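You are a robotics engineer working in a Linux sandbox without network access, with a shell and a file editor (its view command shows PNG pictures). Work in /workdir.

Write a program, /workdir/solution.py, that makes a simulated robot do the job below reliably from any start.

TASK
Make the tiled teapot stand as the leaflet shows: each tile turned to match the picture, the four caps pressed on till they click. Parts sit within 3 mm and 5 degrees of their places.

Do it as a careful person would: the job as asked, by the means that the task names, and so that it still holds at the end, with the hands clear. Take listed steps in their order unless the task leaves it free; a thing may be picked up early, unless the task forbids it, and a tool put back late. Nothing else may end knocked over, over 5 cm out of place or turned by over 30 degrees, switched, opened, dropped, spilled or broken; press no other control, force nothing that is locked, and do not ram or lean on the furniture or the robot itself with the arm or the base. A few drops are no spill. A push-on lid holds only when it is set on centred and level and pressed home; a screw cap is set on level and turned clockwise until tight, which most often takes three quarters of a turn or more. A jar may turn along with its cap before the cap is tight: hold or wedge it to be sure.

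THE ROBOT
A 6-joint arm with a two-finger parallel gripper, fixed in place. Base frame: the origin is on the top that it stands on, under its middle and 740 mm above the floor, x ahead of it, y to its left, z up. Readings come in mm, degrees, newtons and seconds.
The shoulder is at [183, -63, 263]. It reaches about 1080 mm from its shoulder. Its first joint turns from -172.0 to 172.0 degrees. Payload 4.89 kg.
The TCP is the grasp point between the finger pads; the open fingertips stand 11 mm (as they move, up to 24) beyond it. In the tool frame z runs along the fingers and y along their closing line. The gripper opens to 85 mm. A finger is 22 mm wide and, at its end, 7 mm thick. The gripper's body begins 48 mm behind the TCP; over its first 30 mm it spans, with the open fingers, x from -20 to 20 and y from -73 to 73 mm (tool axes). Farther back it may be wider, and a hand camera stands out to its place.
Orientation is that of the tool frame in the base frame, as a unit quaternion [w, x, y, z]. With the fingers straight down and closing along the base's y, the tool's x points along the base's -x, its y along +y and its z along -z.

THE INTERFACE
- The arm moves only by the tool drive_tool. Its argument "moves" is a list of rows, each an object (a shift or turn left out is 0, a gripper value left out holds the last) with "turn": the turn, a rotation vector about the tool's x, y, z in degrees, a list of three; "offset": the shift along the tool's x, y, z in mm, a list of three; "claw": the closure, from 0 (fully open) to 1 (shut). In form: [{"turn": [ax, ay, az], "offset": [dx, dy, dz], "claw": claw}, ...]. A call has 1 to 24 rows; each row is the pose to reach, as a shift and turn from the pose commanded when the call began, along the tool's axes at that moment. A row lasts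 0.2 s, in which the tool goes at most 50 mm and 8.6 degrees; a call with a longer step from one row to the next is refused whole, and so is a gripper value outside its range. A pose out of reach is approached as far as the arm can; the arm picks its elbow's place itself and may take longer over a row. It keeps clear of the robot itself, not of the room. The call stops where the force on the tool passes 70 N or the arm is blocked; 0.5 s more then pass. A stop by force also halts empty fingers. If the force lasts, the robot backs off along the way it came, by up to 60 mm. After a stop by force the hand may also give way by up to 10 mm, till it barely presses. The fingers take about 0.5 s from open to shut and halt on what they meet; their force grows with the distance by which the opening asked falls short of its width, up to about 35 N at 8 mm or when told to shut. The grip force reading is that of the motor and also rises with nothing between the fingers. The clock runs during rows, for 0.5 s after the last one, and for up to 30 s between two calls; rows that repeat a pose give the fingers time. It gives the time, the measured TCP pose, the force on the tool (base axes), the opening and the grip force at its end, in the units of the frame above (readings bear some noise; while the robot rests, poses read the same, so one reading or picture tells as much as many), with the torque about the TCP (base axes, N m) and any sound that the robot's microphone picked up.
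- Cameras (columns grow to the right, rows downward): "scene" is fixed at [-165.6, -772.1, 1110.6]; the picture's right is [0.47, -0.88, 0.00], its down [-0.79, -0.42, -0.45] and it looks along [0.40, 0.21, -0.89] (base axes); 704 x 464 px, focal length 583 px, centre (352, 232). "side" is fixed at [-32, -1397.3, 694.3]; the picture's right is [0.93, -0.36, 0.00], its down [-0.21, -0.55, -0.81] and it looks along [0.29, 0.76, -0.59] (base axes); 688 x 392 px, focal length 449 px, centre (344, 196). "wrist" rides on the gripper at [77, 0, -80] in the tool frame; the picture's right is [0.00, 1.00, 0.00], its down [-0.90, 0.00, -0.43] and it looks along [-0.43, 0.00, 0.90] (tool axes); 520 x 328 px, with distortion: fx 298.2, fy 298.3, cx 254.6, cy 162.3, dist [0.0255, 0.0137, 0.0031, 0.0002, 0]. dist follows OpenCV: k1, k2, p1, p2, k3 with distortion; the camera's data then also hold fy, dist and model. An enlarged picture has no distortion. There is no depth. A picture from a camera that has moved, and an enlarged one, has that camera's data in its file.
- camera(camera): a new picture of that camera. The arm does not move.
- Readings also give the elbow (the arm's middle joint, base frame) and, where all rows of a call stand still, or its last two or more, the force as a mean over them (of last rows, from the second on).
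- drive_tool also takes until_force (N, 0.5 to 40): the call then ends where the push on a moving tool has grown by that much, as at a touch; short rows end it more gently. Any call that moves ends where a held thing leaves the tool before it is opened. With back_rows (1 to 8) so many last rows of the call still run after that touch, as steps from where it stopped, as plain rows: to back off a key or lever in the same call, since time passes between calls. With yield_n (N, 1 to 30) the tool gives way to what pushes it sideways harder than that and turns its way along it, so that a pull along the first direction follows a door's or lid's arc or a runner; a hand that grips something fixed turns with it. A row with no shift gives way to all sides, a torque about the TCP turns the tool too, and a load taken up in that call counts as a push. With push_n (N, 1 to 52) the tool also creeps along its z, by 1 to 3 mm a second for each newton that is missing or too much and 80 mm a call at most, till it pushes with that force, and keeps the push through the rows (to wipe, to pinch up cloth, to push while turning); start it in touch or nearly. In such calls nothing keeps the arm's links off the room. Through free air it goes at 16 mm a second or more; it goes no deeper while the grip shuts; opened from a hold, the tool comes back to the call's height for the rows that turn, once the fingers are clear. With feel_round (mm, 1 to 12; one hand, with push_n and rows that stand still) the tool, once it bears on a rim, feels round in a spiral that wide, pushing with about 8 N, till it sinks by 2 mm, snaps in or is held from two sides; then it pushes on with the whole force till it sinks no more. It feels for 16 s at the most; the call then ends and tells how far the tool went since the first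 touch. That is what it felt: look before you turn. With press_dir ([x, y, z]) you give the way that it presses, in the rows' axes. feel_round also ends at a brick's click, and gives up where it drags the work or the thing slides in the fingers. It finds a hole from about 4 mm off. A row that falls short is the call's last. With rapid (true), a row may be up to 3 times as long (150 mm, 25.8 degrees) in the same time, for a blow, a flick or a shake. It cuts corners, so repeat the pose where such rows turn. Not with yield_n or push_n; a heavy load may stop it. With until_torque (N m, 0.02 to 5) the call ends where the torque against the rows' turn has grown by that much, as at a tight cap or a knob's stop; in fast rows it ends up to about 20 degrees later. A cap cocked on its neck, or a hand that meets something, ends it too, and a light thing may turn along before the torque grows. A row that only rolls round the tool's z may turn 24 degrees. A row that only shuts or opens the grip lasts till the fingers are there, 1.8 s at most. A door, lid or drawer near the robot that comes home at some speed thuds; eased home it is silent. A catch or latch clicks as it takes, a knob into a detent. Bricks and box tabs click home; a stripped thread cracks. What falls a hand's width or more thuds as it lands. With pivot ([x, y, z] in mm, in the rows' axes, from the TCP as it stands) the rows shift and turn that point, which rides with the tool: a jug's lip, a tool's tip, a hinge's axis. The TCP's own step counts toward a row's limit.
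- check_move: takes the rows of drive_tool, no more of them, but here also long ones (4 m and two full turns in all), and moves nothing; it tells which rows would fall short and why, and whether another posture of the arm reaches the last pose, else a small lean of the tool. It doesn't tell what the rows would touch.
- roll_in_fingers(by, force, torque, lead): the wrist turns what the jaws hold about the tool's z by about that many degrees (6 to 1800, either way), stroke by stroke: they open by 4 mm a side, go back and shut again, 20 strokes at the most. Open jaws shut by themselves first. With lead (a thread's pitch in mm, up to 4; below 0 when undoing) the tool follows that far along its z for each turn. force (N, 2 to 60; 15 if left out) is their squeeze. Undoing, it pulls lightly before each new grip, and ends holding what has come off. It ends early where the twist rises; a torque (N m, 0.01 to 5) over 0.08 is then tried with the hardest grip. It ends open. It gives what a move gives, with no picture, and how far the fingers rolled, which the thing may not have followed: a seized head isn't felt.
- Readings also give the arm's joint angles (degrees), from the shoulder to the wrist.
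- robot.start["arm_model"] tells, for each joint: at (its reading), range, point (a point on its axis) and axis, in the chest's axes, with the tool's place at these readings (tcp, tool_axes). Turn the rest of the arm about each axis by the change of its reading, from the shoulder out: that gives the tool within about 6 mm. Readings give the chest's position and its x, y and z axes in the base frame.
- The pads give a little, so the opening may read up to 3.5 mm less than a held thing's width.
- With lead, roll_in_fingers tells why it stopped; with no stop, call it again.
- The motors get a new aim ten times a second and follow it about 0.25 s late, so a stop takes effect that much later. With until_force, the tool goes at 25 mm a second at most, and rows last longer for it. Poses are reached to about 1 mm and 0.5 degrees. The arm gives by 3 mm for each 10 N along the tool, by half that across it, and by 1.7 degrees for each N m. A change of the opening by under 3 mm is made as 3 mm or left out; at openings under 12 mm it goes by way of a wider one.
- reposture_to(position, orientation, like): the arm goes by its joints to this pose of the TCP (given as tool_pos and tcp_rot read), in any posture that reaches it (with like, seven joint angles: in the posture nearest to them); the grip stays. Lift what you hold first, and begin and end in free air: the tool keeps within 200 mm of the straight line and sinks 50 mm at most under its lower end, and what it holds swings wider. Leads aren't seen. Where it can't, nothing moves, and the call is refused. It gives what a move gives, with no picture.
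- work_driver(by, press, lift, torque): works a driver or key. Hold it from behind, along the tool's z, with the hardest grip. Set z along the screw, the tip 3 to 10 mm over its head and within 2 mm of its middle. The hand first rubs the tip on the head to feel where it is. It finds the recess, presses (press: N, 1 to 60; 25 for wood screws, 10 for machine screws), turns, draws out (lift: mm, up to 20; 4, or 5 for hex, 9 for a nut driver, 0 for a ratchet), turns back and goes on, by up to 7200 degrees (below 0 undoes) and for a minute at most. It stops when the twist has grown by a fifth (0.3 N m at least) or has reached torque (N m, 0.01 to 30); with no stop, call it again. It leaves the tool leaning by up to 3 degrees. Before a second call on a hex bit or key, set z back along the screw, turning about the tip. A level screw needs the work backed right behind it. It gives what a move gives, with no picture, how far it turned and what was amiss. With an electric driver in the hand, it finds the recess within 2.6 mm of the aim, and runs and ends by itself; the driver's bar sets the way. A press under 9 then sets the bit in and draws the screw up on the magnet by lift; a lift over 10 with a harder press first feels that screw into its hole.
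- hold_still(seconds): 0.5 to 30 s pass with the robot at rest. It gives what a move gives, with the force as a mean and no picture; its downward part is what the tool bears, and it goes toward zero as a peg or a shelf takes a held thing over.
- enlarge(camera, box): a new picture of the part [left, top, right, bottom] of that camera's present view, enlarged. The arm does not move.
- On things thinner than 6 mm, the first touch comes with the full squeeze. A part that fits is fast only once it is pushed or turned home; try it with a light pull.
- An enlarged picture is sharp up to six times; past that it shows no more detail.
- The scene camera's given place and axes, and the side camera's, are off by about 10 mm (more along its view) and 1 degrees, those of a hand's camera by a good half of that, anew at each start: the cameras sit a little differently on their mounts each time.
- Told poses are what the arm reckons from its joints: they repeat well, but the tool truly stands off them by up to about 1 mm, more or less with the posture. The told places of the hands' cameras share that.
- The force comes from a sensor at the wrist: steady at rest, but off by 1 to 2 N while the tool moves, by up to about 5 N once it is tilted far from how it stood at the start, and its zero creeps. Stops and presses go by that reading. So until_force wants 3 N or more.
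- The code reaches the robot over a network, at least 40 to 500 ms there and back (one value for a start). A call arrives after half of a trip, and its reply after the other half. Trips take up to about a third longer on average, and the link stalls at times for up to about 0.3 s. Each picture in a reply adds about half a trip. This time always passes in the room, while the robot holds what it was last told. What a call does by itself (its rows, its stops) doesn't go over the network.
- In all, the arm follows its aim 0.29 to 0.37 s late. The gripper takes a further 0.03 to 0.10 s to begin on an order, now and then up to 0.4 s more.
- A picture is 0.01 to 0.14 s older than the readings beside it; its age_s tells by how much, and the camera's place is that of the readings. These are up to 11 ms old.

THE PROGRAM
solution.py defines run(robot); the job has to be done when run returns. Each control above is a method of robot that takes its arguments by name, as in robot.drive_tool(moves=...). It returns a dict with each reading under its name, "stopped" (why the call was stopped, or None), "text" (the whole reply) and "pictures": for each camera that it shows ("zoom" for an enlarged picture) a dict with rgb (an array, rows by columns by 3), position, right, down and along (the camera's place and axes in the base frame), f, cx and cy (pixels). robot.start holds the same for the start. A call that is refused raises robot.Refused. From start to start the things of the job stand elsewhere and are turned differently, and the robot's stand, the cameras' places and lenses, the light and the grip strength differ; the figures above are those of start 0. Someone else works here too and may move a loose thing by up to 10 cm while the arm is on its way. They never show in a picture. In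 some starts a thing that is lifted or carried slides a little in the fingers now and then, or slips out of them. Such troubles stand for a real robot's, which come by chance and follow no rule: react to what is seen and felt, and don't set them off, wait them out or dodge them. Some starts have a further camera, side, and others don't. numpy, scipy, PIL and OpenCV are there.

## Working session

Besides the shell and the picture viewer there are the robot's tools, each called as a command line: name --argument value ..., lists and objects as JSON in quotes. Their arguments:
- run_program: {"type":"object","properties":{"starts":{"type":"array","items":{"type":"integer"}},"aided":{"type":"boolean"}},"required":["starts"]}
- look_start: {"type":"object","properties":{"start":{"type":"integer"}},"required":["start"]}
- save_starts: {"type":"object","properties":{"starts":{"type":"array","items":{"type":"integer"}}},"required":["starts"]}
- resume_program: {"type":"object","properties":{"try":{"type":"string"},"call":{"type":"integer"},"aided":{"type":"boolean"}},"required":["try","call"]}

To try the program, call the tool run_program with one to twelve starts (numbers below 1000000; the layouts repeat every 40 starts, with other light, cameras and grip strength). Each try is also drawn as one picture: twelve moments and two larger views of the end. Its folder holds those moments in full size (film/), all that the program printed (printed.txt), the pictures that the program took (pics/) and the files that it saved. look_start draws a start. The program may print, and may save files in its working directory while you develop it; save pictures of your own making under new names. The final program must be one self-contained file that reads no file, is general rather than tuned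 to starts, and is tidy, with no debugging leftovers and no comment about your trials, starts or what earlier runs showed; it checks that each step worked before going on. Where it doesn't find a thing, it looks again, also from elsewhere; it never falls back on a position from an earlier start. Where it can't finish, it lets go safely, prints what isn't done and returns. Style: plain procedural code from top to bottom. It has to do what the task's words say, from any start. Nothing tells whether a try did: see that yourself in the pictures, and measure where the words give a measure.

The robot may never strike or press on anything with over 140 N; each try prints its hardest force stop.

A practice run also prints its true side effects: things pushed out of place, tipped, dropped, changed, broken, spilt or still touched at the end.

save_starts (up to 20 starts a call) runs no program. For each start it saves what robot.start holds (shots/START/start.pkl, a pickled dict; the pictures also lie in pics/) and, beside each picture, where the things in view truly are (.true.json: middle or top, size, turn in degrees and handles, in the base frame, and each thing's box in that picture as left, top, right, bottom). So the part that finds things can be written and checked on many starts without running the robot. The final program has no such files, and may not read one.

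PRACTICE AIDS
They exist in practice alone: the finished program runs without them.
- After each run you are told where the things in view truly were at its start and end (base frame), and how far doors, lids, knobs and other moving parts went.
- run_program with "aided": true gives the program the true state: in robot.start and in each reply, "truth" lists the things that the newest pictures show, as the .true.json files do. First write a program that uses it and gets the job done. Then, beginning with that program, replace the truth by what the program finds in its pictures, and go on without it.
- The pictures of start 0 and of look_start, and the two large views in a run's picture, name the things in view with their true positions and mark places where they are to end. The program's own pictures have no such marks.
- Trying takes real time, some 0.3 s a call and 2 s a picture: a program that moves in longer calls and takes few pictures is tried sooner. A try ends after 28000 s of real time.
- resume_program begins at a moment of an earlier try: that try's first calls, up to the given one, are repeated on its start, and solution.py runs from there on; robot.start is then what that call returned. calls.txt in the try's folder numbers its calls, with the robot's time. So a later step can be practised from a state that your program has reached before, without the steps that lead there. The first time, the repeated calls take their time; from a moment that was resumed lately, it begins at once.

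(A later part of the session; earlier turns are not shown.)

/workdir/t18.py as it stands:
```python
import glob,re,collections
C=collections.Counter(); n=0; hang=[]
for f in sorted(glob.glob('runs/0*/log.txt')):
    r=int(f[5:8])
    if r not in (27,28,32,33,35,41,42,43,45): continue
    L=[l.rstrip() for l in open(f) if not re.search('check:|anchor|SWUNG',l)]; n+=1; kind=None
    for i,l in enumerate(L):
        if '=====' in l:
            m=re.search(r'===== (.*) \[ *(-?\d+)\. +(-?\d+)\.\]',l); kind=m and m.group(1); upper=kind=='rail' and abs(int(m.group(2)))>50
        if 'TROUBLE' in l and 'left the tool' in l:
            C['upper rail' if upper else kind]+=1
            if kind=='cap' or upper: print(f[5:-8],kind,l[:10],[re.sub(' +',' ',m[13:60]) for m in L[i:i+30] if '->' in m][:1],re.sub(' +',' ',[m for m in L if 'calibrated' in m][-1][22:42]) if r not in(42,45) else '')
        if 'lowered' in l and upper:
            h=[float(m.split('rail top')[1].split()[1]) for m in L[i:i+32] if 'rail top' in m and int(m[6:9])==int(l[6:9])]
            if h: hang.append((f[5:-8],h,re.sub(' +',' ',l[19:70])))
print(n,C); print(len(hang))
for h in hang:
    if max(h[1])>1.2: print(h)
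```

run_program --starts '[60,61,62,63,64,65,66,67,68,69]'

```text
start 60: the program ran to its end; ended at 2330 s after 1430 calls; force stops 1, the hardest at 92 N; side effects: none; picture: runs/046_start60/film.png
truly, at the start (base frame, mm): slate base middle [383.0, 41.0, 18.0], turned -45.0 degrees; flower tile middle [235.0, 183.0, 16.0], turned -113.0 degrees; border tile middle [44.0, 385.0, 7.0], turned 118.0 degrees; corner tile middle [254.0, 311.0, 16.0], turned -47.0 degrees; border tile middle [127.0, 354.0, 16.0], turned 115.0 degrees; corner tile middle [127.0, 184.0, 16.0], turned 47.0 degrees; border tile middle [351.0, 215.0, 14.0], turned -93.0 degrees; corner tile middle [175.0, 284.0, 16.0], turned 117.0 degrees; border tile middle [200.0, 397.0, 16.0], turned -175.0 degrees; corner tile middle [188.0, 123.0, 16.0], turned -133.0 degrees; frame rail middle [570.0, -186.0, 16.0], turned -40.0 degrees; frame rail middle [603.0, -146.0, 16.0], turned -40.0 degrees; frame rail middle [640.0, -103.0, 16.0], turned -40.0 degrees; frame rail middle [673.0, -63.0, 16.0], turned -40.0 degrees; corner cap middle [392.0, -217.0, 6.0], turned -118.0 degrees; corner cap middle [468.0, -256.0, 6.0], turned 150.0 degrees
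truly, at the end (base frame, mm): slate base middle [382.0, 41.0, 18.0], turned -45.0 degrees; flower tile middle [382.0, 41.0, 21.0], turned -135.0 degrees; border tile middle [416.0, 7.0, 21.0], turned 45.0 degrees; corner tile middle [383.0, -27.0, 21.0], turned 45.0 degrees; border tile middle [416.0, 75.0, 21.0], turned 136.0 degrees; corner tile middle [450.0, 41.0, 21.0], turned 135.0 degrees; border tile middle [348.0, 7.0, 21.0], turned -45.0 degrees; corner tile middle [382.0, 109.0, 21.0], turned -135.0 degrees; border tile middle [347.0, 75.0, 21.0], turned -135.0 degrees; corner tile middle [314.0, 40.0, 21.0], turned -45.0 degrees; frame rail middle [324.0, 98.0, 21.0], turned -135.0 degrees; frame rail middle [441.0, -17.0, 21.0], turned 45.0 degrees; frame rail middle [440.0, 99.0, 21.0], turned -45.0 degrees; frame rail middle [325.0, -18.0, 21.0], turned -45.0 degrees; corner cap middle [383.0, -76.0, 35.0], turned 98.0 degrees; corner cap middle [499.0, 41.0, 35.0], turned -43.0 degrees
A step failed: the arm stopped on its way: stopped in row 9: the held thing left the tool; the commanded pose is now the measured one.
A step failed: the arm stopped on its way: stopped in row 20: the held thing left the tool; the commanded pose is now the measured one.
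A step failed: the arm stopped on its way: stopped in row 10: the held thing left the tool; the commanded pose is now the measured one.
The stand is finished.

start 61: the program ran to its end; ended at 1965 s after 1298 calls; force stops 0; side effects: none; picture: runs/046_start61/film.png
truly, at the start (base frame, mm): slate base middle [413.0, 70.0, 18.0], turned -24.0 degrees; flower tile middle [270.0, 229.0, 16.0], turned -146.0 degrees; border tile middle [68.0, 254.0, 16.0], turned 41.0 degrees; corner tile middle [258.0, 314.0, 16.0], turned -49.0 degrees; border tile middle [139.0, 338.0, 16.0], turned -94.0 degrees; corner tile middle [127.0, 191.0, 16.0], turned 45.0 degrees; border tile middle [345.0, 278.0, 16.0], turned 34.0 degrees; corner tile middle [193.0, 252.0, 16.0], turned 131.0 degrees; border tile middle [246.0, 399.0, 16.0], turned 55.0 degrees; corner tile middle [204.0, 126.0, 16.0], turned -153.0 degrees; frame rail middle [575.0, -196.0, 16.0], turned -48.0 degrees; frame rail middle [614.0, -161.0, 16.0], turned -48.0 degrees; frame rail middle [657.0, -123.0, 16.0], turned -48.0 degrees; frame rail middle [696.0, -89.0, 16.0], turned -48.0 degrees; corner cap middle [422.0, -236.0, 6.0], turned 165.0 degrees; corner cap middle [654.0, -336.0, 6.0], turned 133.0 degrees
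truly, at the end (base frame, mm): 
A step failed: the fingers missed the cap.
The stand is finished.

start 62: the program ran to its end; ended at 2189 s after 1290 calls; force stops 0; side effects: none; picture: runs/046_start62/film.png
truly, at the start (base frame, mm): slate base middle [335.0, 79.0, 18.0], turned -36.0 degrees; flower tile middle [189.0, 282.0, 16.0], turned -121.0 degrees; border tile middle [-4.0, 315.0, 16.0], turned 43.0 degrees; corner tile middle [222.0, 378.0, 16.0], turned 131.0 degrees; border tile middle [44.0, 369.0, 16.0], turned -165.0 degrees; corner tile middle [56.0, 255.0, 16.0], turned 47.0 degrees; border tile middle [271.0, 316.0, 16.0], turned 56.0 degrees; corner tile middle [90.0, 316.0, 16.0], turned 135.0 degrees; border tile middle [76.0, 470.0, 14.0], turned -111.0 degrees; corner tile middle [133.0, 190.0, 16.0], turned 136.0 degrees; frame rail middle [517.0, -125.0, 16.0], turned -41.0 degrees; frame rail middle [551.0, -86.0, 16.0], turned -41.0 degrees; frame rail middle [588.0, -43.0, 16.0], turned -41.0 degrees; frame rail middle [623.0, -4.0, 16.0], turned -41.0 degrees; corner cap middle [349.0, -122.0, 6.0], turned -167.0 degrees; corner cap middle [437.0, -241.0, 6.0], turned 55.0 degrees
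truly, at the end (base frame, mm): 
A step failed: the arm did not get there: out of reach.
A step failed: the pictures of the base do not agree.
The stand is finished.

start 63: the program ran to its end; ended at 1211 s after 855 calls; force stops 0; side effects: none; picture: runs/046_start63/film.png
truly, at the start (base frame, mm): slate base middle [340.0, -550.0, 18.0], turned -88.0 degrees; flower tile middle [304.0, -371.0, 16.0], turned 18.0 degrees; border tile middle [220.0, -174.0, 16.0], turned -2.0 degrees; corner tile middle [400.0, -260.0, 16.0], turned -92.0 degrees; border tile middle [310.0, -135.0, 16.0], turned 28.0 degrees; corner tile middle [220.0, -260.0, 16.0], turned 2.0 degrees; border tile middle [400.0, -346.0, 16.0], turned 177.0 degrees; corner tile middle [296.0, -235.0, 16.0], turned -84.0 degrees; border tile middle [437.0, -159.0, 16.0], turned -144.0 degrees; corner tile middle [224.0, -371.0, 16.0], turned 7.0 degrees; frame rail middle [266.0, -826.0, 16.0], turned -93.0 degrees; frame rail middle [318.0, -829.0, 16.0], turned -93.0 degrees; frame rail middle [375.0, -832.0, 16.0], turned -93.0 degrees; frame rail middle [427.0, -835.0, 16.0], turned -93.0 degrees; corner cap middle [100.0, -770.0, 6.0], turned -62.0 degrees; corner cap middle [121.0, -887.0, 6.0], turned 9.0 degrees
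truly, at the end (base frame, mm): slate base middle [340.0, -550.0, 18.0], turned -88.0 degrees; flower tile middle [340.0, -550.0, 21.0], turned 2.0 degrees; border tile middle [338.0, -502.0, 21.0], turned -178.0 degrees; corner tile middle [386.0, -500.0, 21.0], turned -178.0 degrees; border tile middle [342.0, -598.0, 21.0], turned 2.0 degrees; corner tile middle [294.0, -600.0, 21.0], turned 2.0 degrees; border tile middle [388.0, -548.0, 21.0], turned 92.0 degrees; corner tile middle [390.0, -596.0, 21.0], turned 93.0 degrees; border tile middle [292.0, -552.0, 21.0], turned -88.0 degrees; corner tile middle [290.0, -503.0, 21.0], turned -88.0 degrees; frame rail middle [336.0, -468.0, 21.0], turned 2.0 degrees; frame rail middle [343.0, -632.0, 21.0], turned 2.0 degrees; frame rail middle [258.0, -553.0, 21.0], turned -88.0 degrees; frame rail middle [422.0, -546.0, 21.0], turned -88.0 degrees; corner cap middle [418.0, -465.0, 35.0], turned 109.0 degrees; corner cap middle [254.0, -471.0, 35.0], turned -94.0 degrees
A step failed: the arm stopped on its way: stopped in row 7: the held thing left the tool; the commanded pose is now the measured one.
The stand is finished.

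start 64: the program ran to its end; ended at 1161 s after 825 calls; force stops 0; side effects: none; picture: runs/046_start64/film.png
truly, at the start (base frame, mm): slate base middle [315.0, -530.0, 18.0], turned -87.0 degrees; flower tile middle [328.0, -360.0, 16.0], turned -20.0 degrees; border tile middle [220.0, -174.0, 16.0], turned -2.0 degrees; corner tile middle [389.0, -221.0, 16.0], turned 73.0 degrees; border tile middle [310.0, -174.0, 16.0], turned -86.0 degrees; corner tile middle [220.0, -260.0, 16.0], turned 2.0 degrees; border tile middle [416.0, -307.0, 16.0], turned 67.0 degrees; corner tile middle [310.0, -260.0, 16.0], turned 88.0 degrees; border tile middle [429.0, -141.0, 16.0], turned -171.0 degrees; corner tile middle [220.0, -346.0, 16.0], turned -178.0 degrees; frame rail middle [262.0, -837.0, 16.0], turned -89.0 degrees; frame rail middle [314.0, -837.0, 16.0], turned -89.0 degrees; frame rail middle [371.0, -836.0, 16.0], turned -89.0 degrees; frame rail middle [423.0, -836.0, 16.0], turned -89.0 degrees; corner cap middle [248.0, -985.0, 6.0], turned -1.0 degrees; corner cap middle [176.0, -916.0, 15.0], turned -31.0 degrees
truly, at the end (base frame, mm): slate base middle [315.0, -530.0, 18.0], turned -87.0 degrees; flower tile middle [314.0, -530.0, 21.0], turned 2.0 degrees; border tile middle [317.0, -579.0, 21.0], turned 3.0 degrees; corner tile middle [360.0, -479.0, 21.0], turned -177.0 degrees; border tile middle [363.0, -527.0, 21.0], turned 93.0 degrees; corner tile middle [269.0, -580.0, 21.0], turned 3.0 degrees; border tile middle [266.0, -532.0, 21.0], turned -87.0 degrees; corner tile middle [264.0, -483.0, 21.0], turned -87.0 degrees; border tile middle [312.0, -482.0, 21.0], turned -177.0 degrees; corner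 tile middle [365.0, -576.0, 21.0], turned 93.0 degrees; frame rail middle [318.0, -612.0, 21.0], turned -177.0 degrees; frame rail middle [310.0, -448.0, 21.0], turned -177.0 degrees; frame rail middle [397.0, -526.0, 21.0], turned -87.0 degrees; frame rail middle [232.0, -534.0, 21.0], turned -87.0 degrees; corner cap middle [236.0, -616.0, 35.0], turned 47.0 degrees; corner cap middle [229.0, -452.0, 36.0], turned -163.0 degrees
The stand is finished.

start 65: the program ran to its end; ended at 1678 s after 1093 calls; force stops 0; side effects: none; picture: runs/046_start65/film.png
truly, at the start (base frame, mm): slate base middle [335.0, -495.0, 18.0], turned -95.0 degrees; flower tile middle [316.0, -317.0, 16.0], turned -174.0 degrees; border tile middle [220.0, -124.0, 16.0], turned -2.0 degrees; corner tile middle [400.0, -210.0, 16.0], turned -92.0 degrees; border tile middle [327.0, -147.0, 16.0], turned 93.0 degrees; corner tile middle [220.0, -210.0, 16.0], turned 2.0 degrees; border tile middle [397.0, -338.0, 16.0], turned -25.0 degrees; corner tile middle [310.0, -210.0, 16.0], turned 88.0 degrees; border tile middle [459.0, -108.0, 14.0], turned -47.0 degrees; corner tile middle [238.0, -275.0, 16.0], turned 85.0 degrees; frame rail middle [374.0, -924.0, 16.0], turned 8.0 degrees; frame rail middle [361.0, -686.0, 16.0], turned 0.0 degrees; frame rail middle [386.0, -801.0, 16.0], turned -89.0 degrees; frame rail middle [438.0, -800.0, 16.0], turned -89.0 degrees; corner cap middle [199.0, -677.0, 15.0], turned -117.0 degrees; corner cap middle [61.0, -754.0, 6.0], turned -144.0 degrees
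truly, at the end (base frame, mm): 
A step failed: the arm stopped on its way: stopped in row 7: the held thing left the tool; the commanded pose is now the measured one.
A step failed: the rail is out of the hand's reach.
A step failed: the fingers met something on their way round the border tile.
A step failed: the arm stopped on its way: stopped in row 7: the held thing left the tool; the commanded pose is now the measured one.
A step failed: the rail does not sit in its place.
A step failed: the rail is no longer where it was seen.
The stand is finished.

start 66: the program ran to its end; ended at 1573 s after 927 calls; force stops 0; side effects: none; picture: runs/046_start66/film.png
truly, at the start (base frame, mm): slate base middle [282.0, -542.0, 18.0], turned -80.0 degrees; flower tile middle [310.0, -346.0, 16.0], turned -87.0 degrees; border tile middle [220.0, -174.0, 16.0], turned -2.0 degrees; corner tile middle [400.0, -260.0, 16.0], turned -92.0 degrees; border tile middle [296.0, -171.0, 16.0], turned -54.0 degrees; corner tile middle [220.0, -260.0, 16.0], turned 2.0 degrees; border tile middle [388.0, -358.0, 16.0], turned -179.0 degrees; corner tile middle [310.0, -260.0, 16.0], turned 88.0 degrees; border tile middle [438.0, -150.0, 16.0], turned -127.0 degrees; corner tile middle [237.0, -387.0, 16.0], turned 5.0 degrees; frame rail middle [273.0, -842.0, 16.0], turned -88.0 degrees; frame rail middle [330.0, -981.0, 15.0], turned 83.0 degrees; frame rail middle [382.0, -839.0, 16.0], turned -88.0 degrees; frame rail middle [434.0, -838.0, 16.0], turned -88.0 degrees; corner cap middle [223.0, -715.0, 15.0], turned 137.0 degrees; corner cap middle [188.0, -892.0, 15.0], turned 163.0 degrees
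truly, at the end (base frame, mm): 
A step failed: the arm stopped on its way: stopped in row 5: the held thing left the tool; the commanded pose is now the measured one.
A step failed: the rail did not come up cleanly.
The stand is finished.

start 67: the program ran to its end; ended at 1253 s after 923 calls; force stops 0; side effects: none; picture: runs/046_start67/film.png
truly, at the start (base frame, mm): slate base middle [298.0, -552.0, 18.0], turned -85.0 degrees; flower tile middle [326.0, -396.0, 14.0], turned -116.0 degrees; border tile middle [220.0, -174.0, 16.0], turned -2.0 degrees; corner tile middle [429.0, -237.0, 16.0], turned 26.0 degrees; border tile middle [323.0, -205.0, 16.0], turned 60.0 degrees; corner tile middle [220.0, -260.0, 16.0], turned 2.0 degrees; border tile middle [443.0, -327.0, 16.0], turned -110.0 degrees; corner tile middle [338.0, -282.0, 16.0], turned -83.0 degrees; border tile middle [430.0, -143.0, 16.0], turned 134.0 degrees; corner tile middle [240.0, -321.0, 16.0], turned 179.0 degrees; frame rail middle [262.0, -828.0, 16.0], turned -90.0 degrees; frame rail middle [300.0, -867.0, 16.0], turned 89.0 degrees; frame rail middle [371.0, -828.0, 16.0], turned -90.0 degrees; frame rail middle [423.0, -828.0, 16.0], turned -90.0 degrees; corner cap middle [122.0, -719.0, 6.0], turned -141.0 degrees; corner cap middle [177.0, -883.0, 15.0], turned -156.0 degrees
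truly, at the end (base frame, mm): 
A step failed: the cap is no longer where it was seen.
The stand is finished.

start 68: the program ran to its end; ended at 1143 s after 799 calls; force stops 0; side effects: none; picture: runs/046_start68/film.png
truly, at the start (base frame, mm): slate base middle [342.0, -548.0, 18.0], turned -87.0 degrees; flower tile middle [329.0, -342.0, 16.0], turned 76.0 degrees; border tile middle [219.0, -166.0, 16.0], turned 0.0 degrees; corner tile middle [375.0, -212.0, 16.0], turned 179.0 degrees; border tile middle [309.0, -162.0, 16.0], turned -84.0 degrees; corner tile middle [223.0, -252.0, 16.0], turned 4.0 degrees; border tile middle [426.0, -337.0, 16.0], turned 20.0 degrees; corner tile middle [313.0, -248.0, 16.0], turned 90.0 degrees; border tile middle [423.0, -132.0, 16.0], turned -48.0 degrees; corner tile middle [227.0, -338.0, 16.0], turned -176.0 degrees; frame rail middle [265.0, -823.0, 16.0], turned -91.0 degrees; frame rail middle [317.0, -824.0, 16.0], turned -91.0 degrees; frame rail middle [374.0, -825.0, 16.0], turned -91.0 degrees; frame rail middle [426.0, -826.0, 16.0], turned -91.0 degrees; corner cap middle [125.0, -712.0, 6.0], turned -32.0 degrees; corner cap middle [140.0, -986.0, 6.0], turned -144.0 degrees
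truly, at the end (base frame, mm): slate base middle [342.0, -549.0, 18.0], turned -87.0 degrees; flower tile middle [343.0, -549.0, 21.0], turned 94.0 degrees; border tile middle [339.0, -500.0, 21.0], turned -177.0 degrees; corner tile middle [292.0, -503.0, 21.0], turned -87.0 degrees; border tile middle [391.0, -546.0, 21.0], turned 93.0 degrees; corner tile middle [298.0, -600.0, 21.0], turned 4.0 degrees; border tile middle [346.0, -597.0, 21.0], turned 4.0 degrees; corner tile middle [387.0, -498.0, 21.0], turned -176.0 degrees; border tile middle [295.0, -551.0, 21.0], turned -86.0 degrees; corner tile middle [394.0, -595.0, 21.0], turned 94.0 degrees; frame rail middle [347.0, -631.0, 21.0], turned -177.0 degrees; frame rail middle [337.0, -467.0, 21.0], turned -177.0 degrees; frame rail middle [260.0, -554.0, 21.0], turned 94.0 degrees; frame rail middle [424.0, -544.0, 21.0], turned -86.0 degrees; corner cap middle [429.0, -625.0, 35.0], turned -119.0 degrees; corner cap middle [265.0, -635.0, 35.0], turned 115.0 degrees
The stand is finished.

start 69: the program ran to its end; ended at 2361 s after 1869 calls; force stops 0; side effects: none; picture: runs/046_start69/film.png
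truly, at the start (base frame, mm): slate base middle [332.0, 70.0, 18.0], turned -38.0 degrees; flower tile middle [197.0, 236.0, 16.0], turned -102.0 degrees; border tile middle [0.0, 317.0, 16.0], turned 41.0 degrees; corner tile middle [190.0, 378.0, 16.0], turned -49.0 degrees; border tile middle [64.0, 406.0, 16.0], turned -46.0 degrees; corner tile middle [60.0, 254.0, 16.0], turned 45.0 degrees; border tile middle [241.0, 331.0, 16.0], turned 124.0 degrees; corner tile middle [106.0, 319.0, 16.0], turned -71.0 degrees; border tile middle [133.0, 495.0, 16.0], turned 102.0 degrees; corner tile middle [147.0, 175.0, 16.0], turned 121.0 degrees; frame rail middle [495.0, -127.0, 16.0], turned -45.0 degrees; frame rail middle [578.0, -145.0, 16.0], turned -49.0 degrees; frame rail middle [572.0, -50.0, 16.0], turned -45.0 degrees; frame rail middle [609.0, -13.0, 16.0], turned -45.0 degrees; corner cap middle [281.0, -169.0, 6.0], turned 171.0 degrees; corner cap middle [504.0, -322.0, 6.0], turned 124.0 degrees
truly, at the end (base frame, mm): 
A step failed: the arm was in its own way.
A step failed: the pictures of the base do not agree.
A step failed: the arm cannot bring the rail to its place like this.
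A step failed: the arm cannot bring the rail to its place like this.
A step failed: the arm cannot bring the rail to its place like this.
A step failed: the arm cannot bring the rail to its place like this.
A step failed: the arm cannot bring the rail to its place like this.
A step failed: the arm cannot bring the rail to its place like this.
A step failed: the arm cannot bring the rail to its place like this.
A step failed: the arm stopped on its way: stopped in row 24: the held thing left the tool; the commanded pose is now the measured one.
A step failed: the base is no longer where it was seen.
A step failed: the rail does not sit in its place.
The stand is finished.
```

```bash
cd /workdir; ls runs/046_start61/ runs/046_start61/film; python - <<'E'
from PIL import Image
im=Image.open('runs/046_start61/film.png'); print(im.size)
E
for s in 60 61 62 63 64 65 66 67 68 69; do echo -n "$s: "; grep -c "heard:.*snap" runs/046_start$s/log.txt; done; sed -i 's/(27,28,32,33,35,41,42,43,45)/(46,)/' t18.py; python t18.py | cut -c1-200; grep -h "pushed out" runs/046_*/log.txt
```

```text
runs/046_start61/:
calls.txt
film
film.png
log.txt
pics
plan.pkl
printed.txt
shots.pkl
solution.py
states.pkl

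runs/046_start61/film:
00_0s.png
01_54s.png
02_103s.png
03_197s.png
04_317s.png
05_486s.png
06_672s.png
07_877s.png
08_1082s.png
09_1335s.png
10_1648s.png
11_1965s.png
(1280, 1000)
60: 4
61: 4
62: 4
63: 4
64: 4
65: 4
66: 4
67: 4
68: 4
69: 4
046_start60 cap [1595|231] [' -> [ 528.68 -103.01 15. ] yaw 0.0 tilt 0.0 '] [382.39 40.71 0. 
046_start63 cap [ 863|153] [' -> [ 238.27 -760.02 15. ] yaw 0.0 tilt 0.0 '] [ 339.69 -549.77 
10 Counter({'border tile': 3, 'cap': 2, 'rail': 2, 'flower tile': 1})
21
('046_start60', [6.38, 1.88, 6.58, 0.18, -0.12], '[-0.08 -0.24 -0.47 0.06 0.11 0. ] F [-0.1 -0.2 ')
('046_start62', [1.68, 6.68, 1.68, 6.48, -0.12, -0.02], '[ 0.08 -0.37 -0.63 0.23 -0.02 -0.02] F [ 0.3 -0.5 ')
('046_start66', [1.38, 6.08, 1.28, 6.28, -0.32, -0.42], '[ 0.08 0.13 -0.93 -0.07 0.1 0.16] F [0.1 0.6 2.')
[1369|203] pushed out [-0.2 -0.7 -0.1]
[1513|219] pushed out [ 0.8 -1.5  0.3]
[1170|183] pushed out [0.4 1.  1.1]
[1261|199] pushed out [-2.  -1.8  1.7]
[1485|197] pushed out [ 0.1 -0.5  1.3]
[1664|213] pushed out [ 0.  -2.1  1.2]
[ 735|133] pushed out [1.9 1.  0.7]
[ 806|145] pushed out [-1.8 -1.2  1.3]
[ 729|130] pushed out [ 2.  -0.6 -0.2]
[ 800|142] pushed out [-0.7 -0.2 -0.1]
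[1129|190] pushed out [ 2.2 -1.2  1.1]
[1205|202] pushed out [-1.7 -2.1  0.8]
[1385|230] pushed out [-2.3 -1.3  1.1]
[1035|149] pushed out [1.6 1.6 0.7]
[1165|169] pushed out [-2.2  0.5  3.3]
[ 666|132] pushed out [0.4 1.1 0.3]
[ 734|144] pushed out [-2.6  0.1  0.4]
[ 738|131] pushed out [1.6 0.8 0.5]
[ 805|144] pushed out [-1.5  0.5  0.4]
[1902|324] pushed out [2.2 1.6 0.7]
[1961|336] pushed out [-0.6 -1.3  1.3]
```

```bash
cd /workdir && grep -n "=====\|TROUBLE" runs/046_start69/log.txt | cut -c1-150; grep -n "cap top\|pressed\|heard\|felt round" runs/046_start64/log.txt | cut -c1-150; grep -n -B8 -A6 "force" runs/046_start60/log.txt | grep -B8 -A6 '!!.*force' | cut -c1-250
```

```text
41:[  25|  6] TROUBLE the arm was in its own way
107:[ 134| 30] TROUBLE the pictures of the base do not agree
176:[ 284| 54] ===== rail [  0. -82.] call 341
210:[ 422| 74] ===== rail [ 0. 82.] call 426
219:[ 444| 80] TROUBLE the arm cannot bring the rail to its place like this
222:[ 460| 82] ===== rail [ 0. 82.] call 457
231:[ 520| 92] TROUBLE the arm cannot bring the rail to its place like this
234:[ 536| 94] ===== rail [ 0. 82.] call 504
253:[ 579|103] TROUBLE the arm cannot bring the rail to its place like this
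256:[ 596|105] ===== rail [ 0. 82.] call 546
275:[ 662|118] TROUBLE the arm cannot bring the rail to its place like this
278:[ 680|120] ===== rail [ 0. 82.] call 602
297:[ 750|133] TROUBLE the arm cannot bring the rail to its place like this
300:[ 766|135] ===== rail [ 0. 82.] call 658
323:[ 805|144] TROUBLE the arm cannot bring the rail to its place like this
326:[ 823|146] ===== rail [ 0. 82.] call 703
345:[ 889|159] TROUBLE the arm cannot bring the rail to its place like this
347:[ 897|159] TROUBLE the arm stopped on its way: stopped in row 24: the held thing left the tool; the commanded pose is now the measured one
348:[ 899|159] ===== rail [ 0. 82.] call 751
355:[ 923|164] TROUBLE the base is no longer where it was seen
477:[1065|188] ===== rail [ 0. 82.] call 973
520:[1241|212] TROUBLE the rail does not sit in its place
521:[1241|212] ===== rail [ 0. 82.] call 1068
550:[1308|224] ===== flower tile [0. 0.] call 1126
562:[1338|231] ===== border tile [ 0. 48.] call 1154
574:[1372|238] ===== border tile [ -0. -48.] call 1182
588:[1434|249] ===== border tile [48.  0.] call 1227
600:[1470|256] ===== border tile [-48.   0.] call 1257
612:[1506|263] ===== corner tile [48. 48.] call 1288
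637:[1620|277] ===== corner tile [-48.  48.] call 1361
663:[1677|287] ===== corner tile [-48. -48.] call 1415
681:[1741|295] ===== corner tile [ 48. -48.] call 1458
697:[1822|307] ===== rail [-82.   0.] call 1512
732:[1922|326] ===== rail [82.  0.] call 1595
759:[1982|338] ===== cap [82. 82.] call 1646
780:[2037|346] ===== cap [-82.  82.] call 1683
804:[2128|354] ===== cap [-82. -82.] call 1730
832:[2223|366] ===== cap [ 82. -82.] call 1788
856:[2342|382] ===== None None call 1856
230:[ 874|152] cap top 41.58 [-0.8 -0.2  1.4]
231:[ 876|152]    !! heard: snap
232:[ 876|152] pressed 30 40.18 [-4.3  7.4 29.1]
250:[ 942|160] felt round [-0.29  0.72  2.17 -0.2  -0.09 -0.02] F [-2.1 -0.1  7.8] [-0.02, -0.12, 0.0]
251:[ 944|160]    !! heard: snap
281:[1037|176] felt round [ 0.38 -0.41  2.2  -0.04 -0.17  0.07] F [-0.5  0.4  2.3] [0.0, -0.08, 0.01]
283:[1045|176] cap top 41.28 [-0.7  0.1  1.2]
284:[1046|176]    !! heard: snap
285:[1046|176] pressed 30 39.88 [-1.5  9.3 29.2]
314:[1141|192] cap top 41.38 [-0.5  0.9  0.6]
315:[1143|192]    !! heard: snap
316:[1143|192] pressed 30 39.88 [-5.3  8.6 29.2]
390-[1854|268] pregrasp [ 0.02  0.04  0.04 -0.02  0.02 -0.08] 0.94
391:[1859|268] gripped 16.1 of 15.9 force [-0.2  0.1  0.5] [ 0.41 -0.35  0.16 -0.02  0.26 -0.  ]
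392-[1862|269] held [-0.02 -0.18 -0.  ] [ 0.17  0.09 -0.07] at [-0.33  0.09 19.89] q 1.0 w 16.1 
393-[1865|270] base check [-1.45  1.24  1.05] 0.53
394-[1890|275] held [-0.   -0.22  0.  ] [ 0.01  0.04 -0.08] at [-0.32  0.14 19.81] q 1.0 w 16.1 
395-[1892|275] lined up 0 [ 0.23 -0.26  0.28 -0.27]
396-[1894|275] lowered [-0.21  0.55  1.89  0.21  0.09  0.12] F [-0.1 -0.1  0.5] [0.0, 0.01, -0.02]
397-[1902|275] cap top 42.38 [0.4 0.1 0.9]
398:[1903|275]    !! heard: snap | stopped in row 3: the force on the tool passed its limit at 92 N (the readings are from after the stop); the commanded pose is now the measured one
399-[1903|275] pressed 30 42.38 [0.6 0.7 2.2]
400-[1905|275] ===== cap [ 82. -82.] call 1178
401-[1907|275] anchor [ 0.14 -0.74  1.67  0.08 -0.24  0.  ]
402-[1908|276] examine cap [ 467.92 -255.56    6.  ] 2.0 [(0.99, 0)]
403-[1924|279]    lies [(1, 0.86, 1), (1, 0.86, 1), (0, 0.85, 1), (1, 0.84, 1), (1, 0.84, 1), (179, 0.84, 1), (1, 0.84, 1)]
404-[1924|279]    bore 0.2 0.01 0.9
```

```bash
cd /workdir && sed -n 1,60p runs/046_start69/log.txt | cut -c1-170 | grep -v "check:" ; sed -n 100,110p runs/046_start69/log.txt | cut -c1-170;  sed -n 170,260p runs/046_start69/log.txt | cut -c1-190
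```

```text
[  22|  6] anchor [-26.43  29.82  70.6   -8.49  -5.3    0.27]
[  25|  6] TROUBLE the arm was in its own way
[ 100| 18] base [0.68, 0.14, 0.13] [331.92  69.46   0.     0.     0.    52.03]
[ 100| 18] leaflet [0.54, 0.12, 0.13] [445.25 271.92   6.     0.     0.    46.28]
[ 113| 22] check: [247.98  33.64 233.31] (row 5: the arm would meet the robot's body; short by 15.0 mm and 3.0 degrees; no clear po
[ 113| 22] check: [247.98  33.64 233.31] (row 5: the arm would meet the robot's body; short by 16.0 mm and 3.0 degrees; no clear po
[ 119| 24] check: [241.54  83.86 233.26] (row 15: the arm would meet the robot's body; short by 6.0 mm and 4.0 degrees; no clear po
[ 119| 24] check: [241.54  83.86 233.26] (row 15: the arm would meet the robot's body; short by 7.0 mm and 4.0 degrees; no clear po
[ 134| 30] calibrated [314.94  59.36   0.     0.     0.    52.46] 0.17 [-3.03 13.91  4.73  0.31 -0.88 -0.73] 12
[ 134| 30] TROUBLE the pictures of the base do not agree
[ 142| 32] check: [-12.79 380.71 321.39] (row 21: the arm would meet the robot's body; short by 13.0 mm and 11.0 degrees; no clear 
[ 142| 32] check: [-12.79 380.71 321.39] (row 24: the arm would meet the robot's body; short by 37.0 mm and 0.0 degrees; no clear p
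[ 148| 33] check: [-99.18 115.98 321.38] (row 5: the arm would meet the robot's body; short by 38.0 mm and 2.0 degrees; no clear po
[ 274| 51] check: [206.64 130.36 233.23] (row 10: the arm would meet the robot's body; short by 14.0 mm and 6.0 degrees; no clear p
[ 274| 51] check: [206.64 130.36 233.23] (row 9: the arm would meet the robot's body; short by 15.0 mm and 6.0 degrees; no clear po
[ 274| 51] check: [219.88   1.49 233.23] (row 22: the arm would meet the robot's body; short by 3.0 mm and 1.0 degrees; no clear po
[ 274| 51] check: [219.88   1.49 233.23] (row 22: the arm would meet the robot's body; short by 3.0 mm and 1.0 degrees; no clear po
[ 284| 54] calibrated [276.98  72.62   0.     0.     0.    52.25] 0.87 [-1.16 -3.09 -6.57 -0.1  -0.01  0.32] 12
[ 284| 54] calibrated [277.1   72.69   0.     0.     0.    52.28] 0.83 [-1.19 -3.09 -6.57 -0.1  -0.01  0.32] 4
[ 284| 54] ===== rail [  0. -82.] call 341
[ 311| 55] base check [-0.75 -0.05 -0.03] 0.7
[ 313| 56] check: [285.93  81.99 176.48] (row 8: the arm would meet the robot's body; short by 1.0 mm and 8.0 degrees; another post
[ 313| 56] check: [285.93  81.99 176.48] (row 8: the arm would meet the robot's body; short by 1.0 mm and 8.0 degrees; another post
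[ 321| 57] placed flower tile [0. 0. 0.] [0. 0. 0.] q 0.0
[ 321| 57] placed border tile [-0.  0.  0.] [0. 0. 0.] q 0.0
[ 321| 57] placed border tile [0. 0. 0.] [0. 0. 0.] q 0.0
[ 321| 57] placed border tile [0. 0. 0.] [0. 0. 0.] q 0.0
[ 321| 57] placed border tile [-3. -0.  0.] [0. 0. 0.] q 0.0
[ 321| 57] placed corner tile [0. 0. 0.] [0. 0. 0.] q 0.0
[ 321| 57] placed corner tile [-7.54 -1.64  0.05] [-0.34  0.31 -5.64] q 0.07
[ 321| 57] placed corner tile [-18.   0.   0.] [0. 0. 0.] q 0.0
[ 321| 57] placed corner tile [0. 0. 0.] [0. 0. 0.] q 0.0
[ 324| 57] anchor [-0.27  0.13 -0.1   0.15 -0.05  0.12]
[ 329| 57] SWUNG -1 [ 435.88 -136.81  150.  ] [-39.6  25.1   0.  105.7 -49.2 -90.1 -89.9]
[ 332| 58] check: [220.78  44.03  91.02] (row 14: the arm would meet the robot's body; short by 8.0 mm and 7.0 degrees; no clear po
[ 332| 58] check: [220.78  44.03  91.02] (row 16: the arm would meet the robot's body; short by 29.0 mm and 4.0 degrees; no clear p
[ 332| 58] check: [223.19  51.7   90.17] (row 24: the arm would meet the robot's body; short by 11.0 mm and 6.0 degrees; no clear p
[ 332| 58] check: [223.19  51.7   90.17] (row 24: the arm would meet the robot's body; short by 11.0 mm and 6.0 degrees; no clear p
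[ 355| 62] examine rail [ 579.66 -144.49   14.  ] 1.0 [(0.99, 2), (0.78, 83), (0.65, 69)]
[ 357| 64]    lies [(0, 0.99, 562), (35, 0.72, 413), (179, 0.64, 368), (90, 0.67, 358), (90, 0.59, 344), (36, 0.56, 319)]
[ 357| 64]    -> [ 578.66 -145.29   15.64] yaw 130.93 tilt 0.0 q 0.99 
[ 357| 64] plan cost 193.27 yaw 130.93 lean 0.0 stance [0. 0. 0.] True room 216.31
[ 363| 65] pregrasp [ 0.41  0.38 -0.14  0.05  0.11 -0.04] 0.84
[ 367| 65] gripped 18.0 of 18.0 force [-0.4  0.5  0.8] [-0.32  0.16 -0.15 -0.05 -0.1  -0.04]
[ 370| 66] held [ 0.02  0.35 -0.06] [ 0.04  0.03 -0.01] at [-10.94   0.03  19.41] q 0.67 w 18.0 
[ 374| 67] base check [0.66 0.09 0.12] 0.39
[ 396| 72] held [-0.01 -0.79 -0.09] [-0.15 -0.09  0.01] at [-11.09  -0.06  19.42] q 0.92 w 18.0 
[ 398| 72] lined up 0 [-0.13 -0.14  0.38 -0.46]
[ 402| 72] lowered [ 0.3  -0.09 -0.61  0.01  0.5  -0.19] F [1.  0.3 0.5] [-0.05, 0.15, 0.05]
[ 409| 72] rail top 27.98 -0.02 [0.5 0.1 2.1]
[ 415| 72] rail top 27.68 -0.32 [ 0.7 -0.2  1.5]
[ 418| 73] base check [ 0.05  0.15 -0.  ] 0.82
[ 422| 74] placed rail [-0.17 -0.4  -0.16] [ 0.    0.   -0.03] q 0.85
[ 422| 74] ===== rail [ 0. 82.] call 426
[ 426| 75] examine rail [ 495.66 -128.49   14.  ] 1.0 [(0.98, 0)]
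[ 428| 77]    lies [(0, 0.99, 559), (35, 0.68, 389), (179, 0.64, 368), (90, 0.7, 357), (36, 0.57, 325), (90, 0.42, 248)]
[ 428| 77]    -> [ 495.06 -126.82   15.96] yaw 135.03 tilt 0.0 q 0.99 
[ 428| 77] plan cost 193.3 yaw -44.97 lean 10.0 stance [ 0. 10.  0.] True room 226.43
[ 434| 78] pregrasp [-0.86  0.27  0.23  0.04 -0.13 -0.07] 0.88
[ 438| 78] gripped 18.0 of 18.0 force [-0.2 -0.4  1.7] [ 0.41 -0.09  0.08 -0.07  0.08  0.23]
[ 441| 79] held [-0.03  0.33  0.04] [-0.03 -0.04 -0.02] at [-11.06  -0.04  18.76] q 0.56 w 18.0 
[ 444| 80] base check [-0.28 -0.2   0.03] 0.97
[ 444| 80] TROUBLE the arm cannot bring the rail to its place like this
[ 452| 82] free spot [ 373.69 -355.46    0.  ] 0.12 -0.27 0.12
[ 458| 82] set down 0.1 [ 374.08 -355.39    7.31] 0.16
[ 460| 82] ===== rail [ 0. 82.] call 457
[ 464| 83] examine rail [ 374.08 -355.39    8.  ] 1.5 [(0.99, 3)]
[ 467| 85]    lies [(0, 0.99, 563), (35, 0.7, 404), (179, 0.64, 366), (90, 0.69, 355), (90, 0.57, 335), (35, 0.5, 284)]
[ 467| 85]    -> [ 373.91 -354.51    6.88] yaw 142.13 tilt 0.0 q 0.99 
[ 467| 85] plan cost 193.3 yaw 142.13 lean 10.0 stance [ 0. 10.  0.] True room 166.33
[ 479| 86] pregrasp [ 0.4   0.27 -0.08 -0.01  0.33 -0.03] 0.99
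[ 483| 86] gripped 18.0 of 18.0 force [0.4 0.6 0.6] [ 0.01 -0.14 -0.07  0.02 -0.06 -0.05]
[ 486| 87] held [-0.01 -0.38  0.03] [-0.02  0.02  0.01] at [-10.66   0.02  19.26] q 0.82 w 18.0 
[ 499| 88] base check [0.54 0.08 0.12] 0.46
[ 520| 92] TROUBLE the arm cannot bring the rail to its place like this
[ 528| 94] free spot [ 373.69 -355.46    0.  ] 0.12 -0.24 0.12
[ 533| 94] set down -0.35 [ 373.73 -355.52    7.69] 0.73
[ 536| 94] ===== rail [ 0. 82.] call 504
[ 540| 95] base check [-0.    0.12  0.01] 0.93
[ 549| 97] placed flower tile [ 0. -0.  0.] [0. 0. 0.] q 0.0
[ 549| 97] placed border tile [-0. -0.  0.] [0. 0. 0.] q 0.0
[ 549| 97] placed border tile [2.19 1.59 0.19] [ 1.53 -1.47  0.28] q 0.04
[ 549| 97] placed border tile [0. 0. 0.] [0. 0. 0.] q 0.0
[ 549| 97] placed border tile [-3. -0.  0.] [ 0.  0. -0.] q 0.0
[ 549| 97] placed corner tile [ 0. -0.  0.] [0. 0. 0.] q 0.0
[ 549| 97] placed corner tile [-18.  -0.   0.] [0. 0. 0.] q 0.0
[ 549| 97] placed corner tile [ 0.26 -5.19  0.03] [ -0.18   0.33 -11.01] q 0.09
[ 549| 97] placed corner tile [-0. -0.  0.] [0. 0. 0.] q 0.0
[ 553| 98] examine rail [ 373.73 -355.52    8.  ] 1.5 [(0.99, 3)]
[ 555|100]    lies [(0, 0.97, 551), (35, 0.69, 397), (178, 0.64, 368), (90, 0.65, 334), (35, 0.58, 332), (90, 0.57, 331)]
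[ 555|100]    -> [ 373.16 -356.07    6.66] yaw 82.17 tilt 0.0 q 0.97 
[ 555|100] plan cost 194.35 yaw 82.17 lean 10.0 stance [ 0. 10.  0.] True room 209.67
[ 567|101] pregrasp [ 0.49 -0.12 -0.25  0.01  0.26 -0.06] 0.93
[ 572|101] gripped 18.0 of 18.0 force [0.  0.2 1.1] [ 0.05 -0.13  0.32  0.03  0.08  0.15]
[ 574|102] held [ 0.   -0.61 -0.02] [ 0.2  -0.01  0.04] at [-10.53  -0.01  19.05] q 0.74 w 18.0 
[ 579|103] base check [-0.21 -0.2   0.04] 0.91
[ 579|103] TROUBLE the arm cannot bring the rail to its place like this
[ 588|105] free spot [-50.31 466.54   0.  ] 0.12 -0.26 0.15
[ 593|105] set down -1.98 [-49.92 467.09   6.49] 0.79
[ 596|105] ===== rail [ 0. 82.] call 546
[ 600|106] base check [-0.05  0.1   0.  ] 0.91
[ 609|108] placed flower tile [ 0. -0.  0.] [0. 0. 0.] q 0.0
[ 609|108] placed border tile [-0. -0.  0.] [0. 0. 0.] q 0.0
[ 609|108] placed border tile [1.71 2.32 0.3 ] [-0.08 -2.64  0.35] q 0.03
```

```bash
cd /workdir && sed -n 326,560p runs/046_start69/log.txt | grep -v "check: \|placed .* tile" | cut -c1-190
```

```text
[ 823|146] ===== rail [ 0. 82.] call 703
[ 827|147] base check [ 0.29 -0.04  0.  ] 0.91
[ 842|150] examine rail [  0.23 529.42   8.  ] 1.5 [(0.99, 4)]
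[ 844|152]    lies [(0, 0.98, 554), (35, 0.71, 409), (180, 0.64, 367), (90, 0.68, 347), (90, 0.57, 330), (35, 0.49, 278)]
[ 844|152]    -> [ -0.53 528.63   6.83] yaw 21.99 tilt 0.0 q 0.98 
[ 844|152] plan cost 193.3 yaw -158.01 lean 10.0 stance [ 0. 10.  0.] True room 272.84
[ 856|153] pregrasp [-0.08  0.46  0.06 -0.02 -0.31 -0.02] 0.99
[ 860|153] gripped 18.0 of 18.0 force [ 1.1 -0.2  1.9] [-0.85  0.16  0.13  0.05 -0.05  0.01]
[ 863|154] held [ 0.   -0.29  0.03] [0.58 0.05 0.12] at [-9.16  0.05 19.04] q 0.83 w 18.0 
[ 875|155] base check [-1.    0.2  -0.11] 0.73
[ 889|159] TROUBLE the arm cannot bring the rail to its place like this
[ 897|159]    !! stopped in row 24: the held thing left the tool; the commanded pose is now the measured one
[ 897|159] TROUBLE the arm stopped on its way: stopped in row 24: the held thing left the tool; the commanded pose is now the measured one
[ 899|159] ===== rail [ 0. 82.] call 751
[ 901|159] anchor [-0.17  0.21  0.11 -0.29 -0.14 -0.07]
[ 902|160] base check [0. 0. 0.] 0.0
[ 923|164] TROUBLE the base is no longer where it was seen
[ 925|164] anchor [ 0.22  0.44  0.4  -0.21 -0.1  -0.14]
[ 931|164] SWUNG 1 [ 435.88 -136.81  150.  ] [-39.5   2.6   0.  136.3 139.   90.1 -90.1]
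[ 976|169]    !! out of reach, approached as far as the arm can: row 1 (row 1: the arm would meet the robot's body; short by 17.0 mm and 4.0 degrees)
[ 979|169] anchor [ 0.49  0.75 -0.4   0.04 -0.14  0.07]
[1008|176] base [0.5, 0.14, 0.13] [314.34  10.22   0.     0.     0.    45.25]
[1065|188] calibrated [314.28   9.72   0.     0.     0.    45.14] 0.77 [-0.97 -3.35 -6.7  -0.14 -0.06  0.39] 12
[1065|188] calibrated [314.35   9.69   0.     0.     0.    45.14] 0.74 [-0.97 -3.4  -6.7  -0.14 -0.06  0.39] 4
[1065|188] ===== rail [ 0. 82.] call 973
[1093|189] base check [0.07 0.48 0.05] 0.82
[1107|191] anchor [-0.07  0.55  0.1  -0.15  0.05  0.01]
[1112|191] SWUNG -1 [ 435.88 -136.81  150.  ] [-39.7  25.1   0.  105.7 -49.3 -89.9  89.7]
[1137|196] examine rail [578.18 -54.8   14.  ] 0.99 [(0.98, 3), (0.92, 52)]
[1139|198]    lies [(180, 0.98, 563), (90, 0.74, 376), (35, 0.66, 374), (2, 0.64, 364), (35, 0.62, 359), (90, 0.54, 305)]
[1139|198]    -> [572.61 -52.    16.21] yaw 135.09 tilt 180.0 q 0.98 
[1142|199] examine rail [611.97 -17.5   14.  ] 0.99 [(0.99, 2), (0.94, 51)]
[1144|201]    lies [(180, 0.97, 555), (90, 0.72, 370), (35, 0.64, 365), (1, 0.63, 357), (35, 0.6, 347), (90, 0.56, 315)]
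[1144|201]    -> [609.3  -15.03  15.96] yaw 135.1 tilt 180.0 q 0.97 
[1148|202] examine rail [251.53 -27.66  14.  ] 0.98 [(0.97, 4)]
[1150|204]    lies [(0, 0.9, 508), (0, 0.9, 508), (0, 0.9, 507), (0, 0.9, 507), (0, 0.9, 507), (0, 0.9, 507), (0, 0.9, 507)]
[1150|204]    -> [257.09 -27.97  21.19] yaw 166.27 tilt 0.0 q 0.9 
[1150|204] plan cost 213.86 yaw -13.73 lean 0.0 stance [0. 0. 0.] True room 69.15
[1161|205] pregrasp [-0.74 -0.55 -0.34 -0.04 -0.13  0.06] 0.91
[1166|205] gripped 18.0 of 18.0 force [ 0.8 -0.2  1.5] [ 0.6  -0.38 -0.11 -0.11  0.01  0.16]
[1169|206] held [ 0.01 -0.19  0.06] [ 0.4   0.06 -0.  ] at [-11.2    0.06  19.55] q 0.93 w 18.0 
[1171|207] base check [-0.31 -0.01  0.07] 0.96
[1175|208] held [ 0.   -0.27 -0.02] [-0.01 -0.02 -0.01] at [-11.21   0.05  19.54] q 0.93 w 18.0 
[1176|208] lined up 0 [-0.56  0.06 -0.49 -0.  ]
[1178|208] lowered [-0.11 -0.23 21.46  0.06 -0.07  0.03] F [ 1.1 -0.1  0.3] [0.0, 0.14, 0.02]
[1197|208]    !! the tool went since the first touch: [0.0, -0.1, -0.8]
[1197|208] felt round [-0.16 -0.26 -1.37 -0.01  0.08 -0.74] F [ 3.  -6.6  7.8] [0.01, -0.01, 0.27]
[1204|208] anchor [-0.09 -0.97  1.91 -0.14 -0.05 -0.79]
[1208|208] rail top 28.98 0.1 [1.1 0.2 1.4]
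[1214|208] rail top 27.58 -0.42 [ 1.  -0.4  2.7]
[1216|209] base check [0.1  0.07 0.04] 0.95
[1220|210] placed rail [-0.07  0.52 -0.17] [ 0.    0.   -0.01] q 0.27
[1231|211] placed rail [-0.44  0.39 -0.1 ] [0.   0.   0.01] q 0.14
[1241|212] placed rail [ 0.07  0.48 -0.11] [ 0.  0. -0.] q 0.36
[1241|212] TROUBLE the rail does not sit in its place
[1241|212] ===== rail [ 0. 82.] call 1068
[1243|213] base check [-0.    0.02  0.05] 0.95
[1262|216] examine rail [256.46  67.58  21.  ] 3.0 [(0.99, 4)]
[1273|217]    !! out of reach, approached as far as the arm can: row 23 (row 23: the arm would meet the robot's body; short by 1.0 mm and 9.0 degrees)
[1275|217] anchor [ 0.75  0.04  0.34 -0.14  0.21  0.14]
[1276|218]    -> [256.46  67.58  18.42] yaw 45.08 tilt 0.25 q 0.82 
[1282|218] rail top 28.98 0.1 [ 1.2 -0.4  2.3]
[1287|218] rail top 27.98 -0.02 [1.2 0.2 2.1]
[1291|219] base check [-1.75  0.14  0.04] 0.46
[1308|224] placed rail [-0.03  0.56 -0.21] [0.   0.   0.02] q 0.9
[1308|224] ===== flower tile [0. 0.] call 1126
[1311|225] examine flower tile [195.96 234.14  20.  ] 0.84 [(0.82, 3)]
[1313|227]    lies [(0, 0.94, 1), (0, 0.94, 1), (0, 0.94, 1), (0, 0.94, 1), (0, 0.94, 1), (0, 0.94, 1), (0, 0.94, 1)]
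[1313|227]    -> [197.07 235.98  15.18] yaw 78.16 tilt 0.0 q 0.94 
[1313|227] plan cost 172.3 yaw 78.16 lean 0.0 stance [0. 0. 0.] True room 98.62
[1318|228] pregrasp [ 0.27 -0.06  0.08 -0.    0.05  0.02] 0.94
[1322|228] gripped 48.0 of 47.44 force [0.6 0.1 1. ] [-0.28 -0.22 -0.03  0.14 -0.18 -0.07]
[1327|229] base check [ 0.2  -0.23  0.03] 0.99
[1329|230] held [ 0.   -0.08  0.01] [ 0.15  0.06 -0.22] at [ 0.48  0.06 16.52] q 0.94 w 48.0 
[1330|230] lined up 0 [0.16 0.35 0.27 0.35]
[1333|230] lowered [-0.11  0.27 -0.12 -0.06  0.17 -0.09] F [ 1.3 -0.9  2. ] [0.06, 0.16, 0.01]
```

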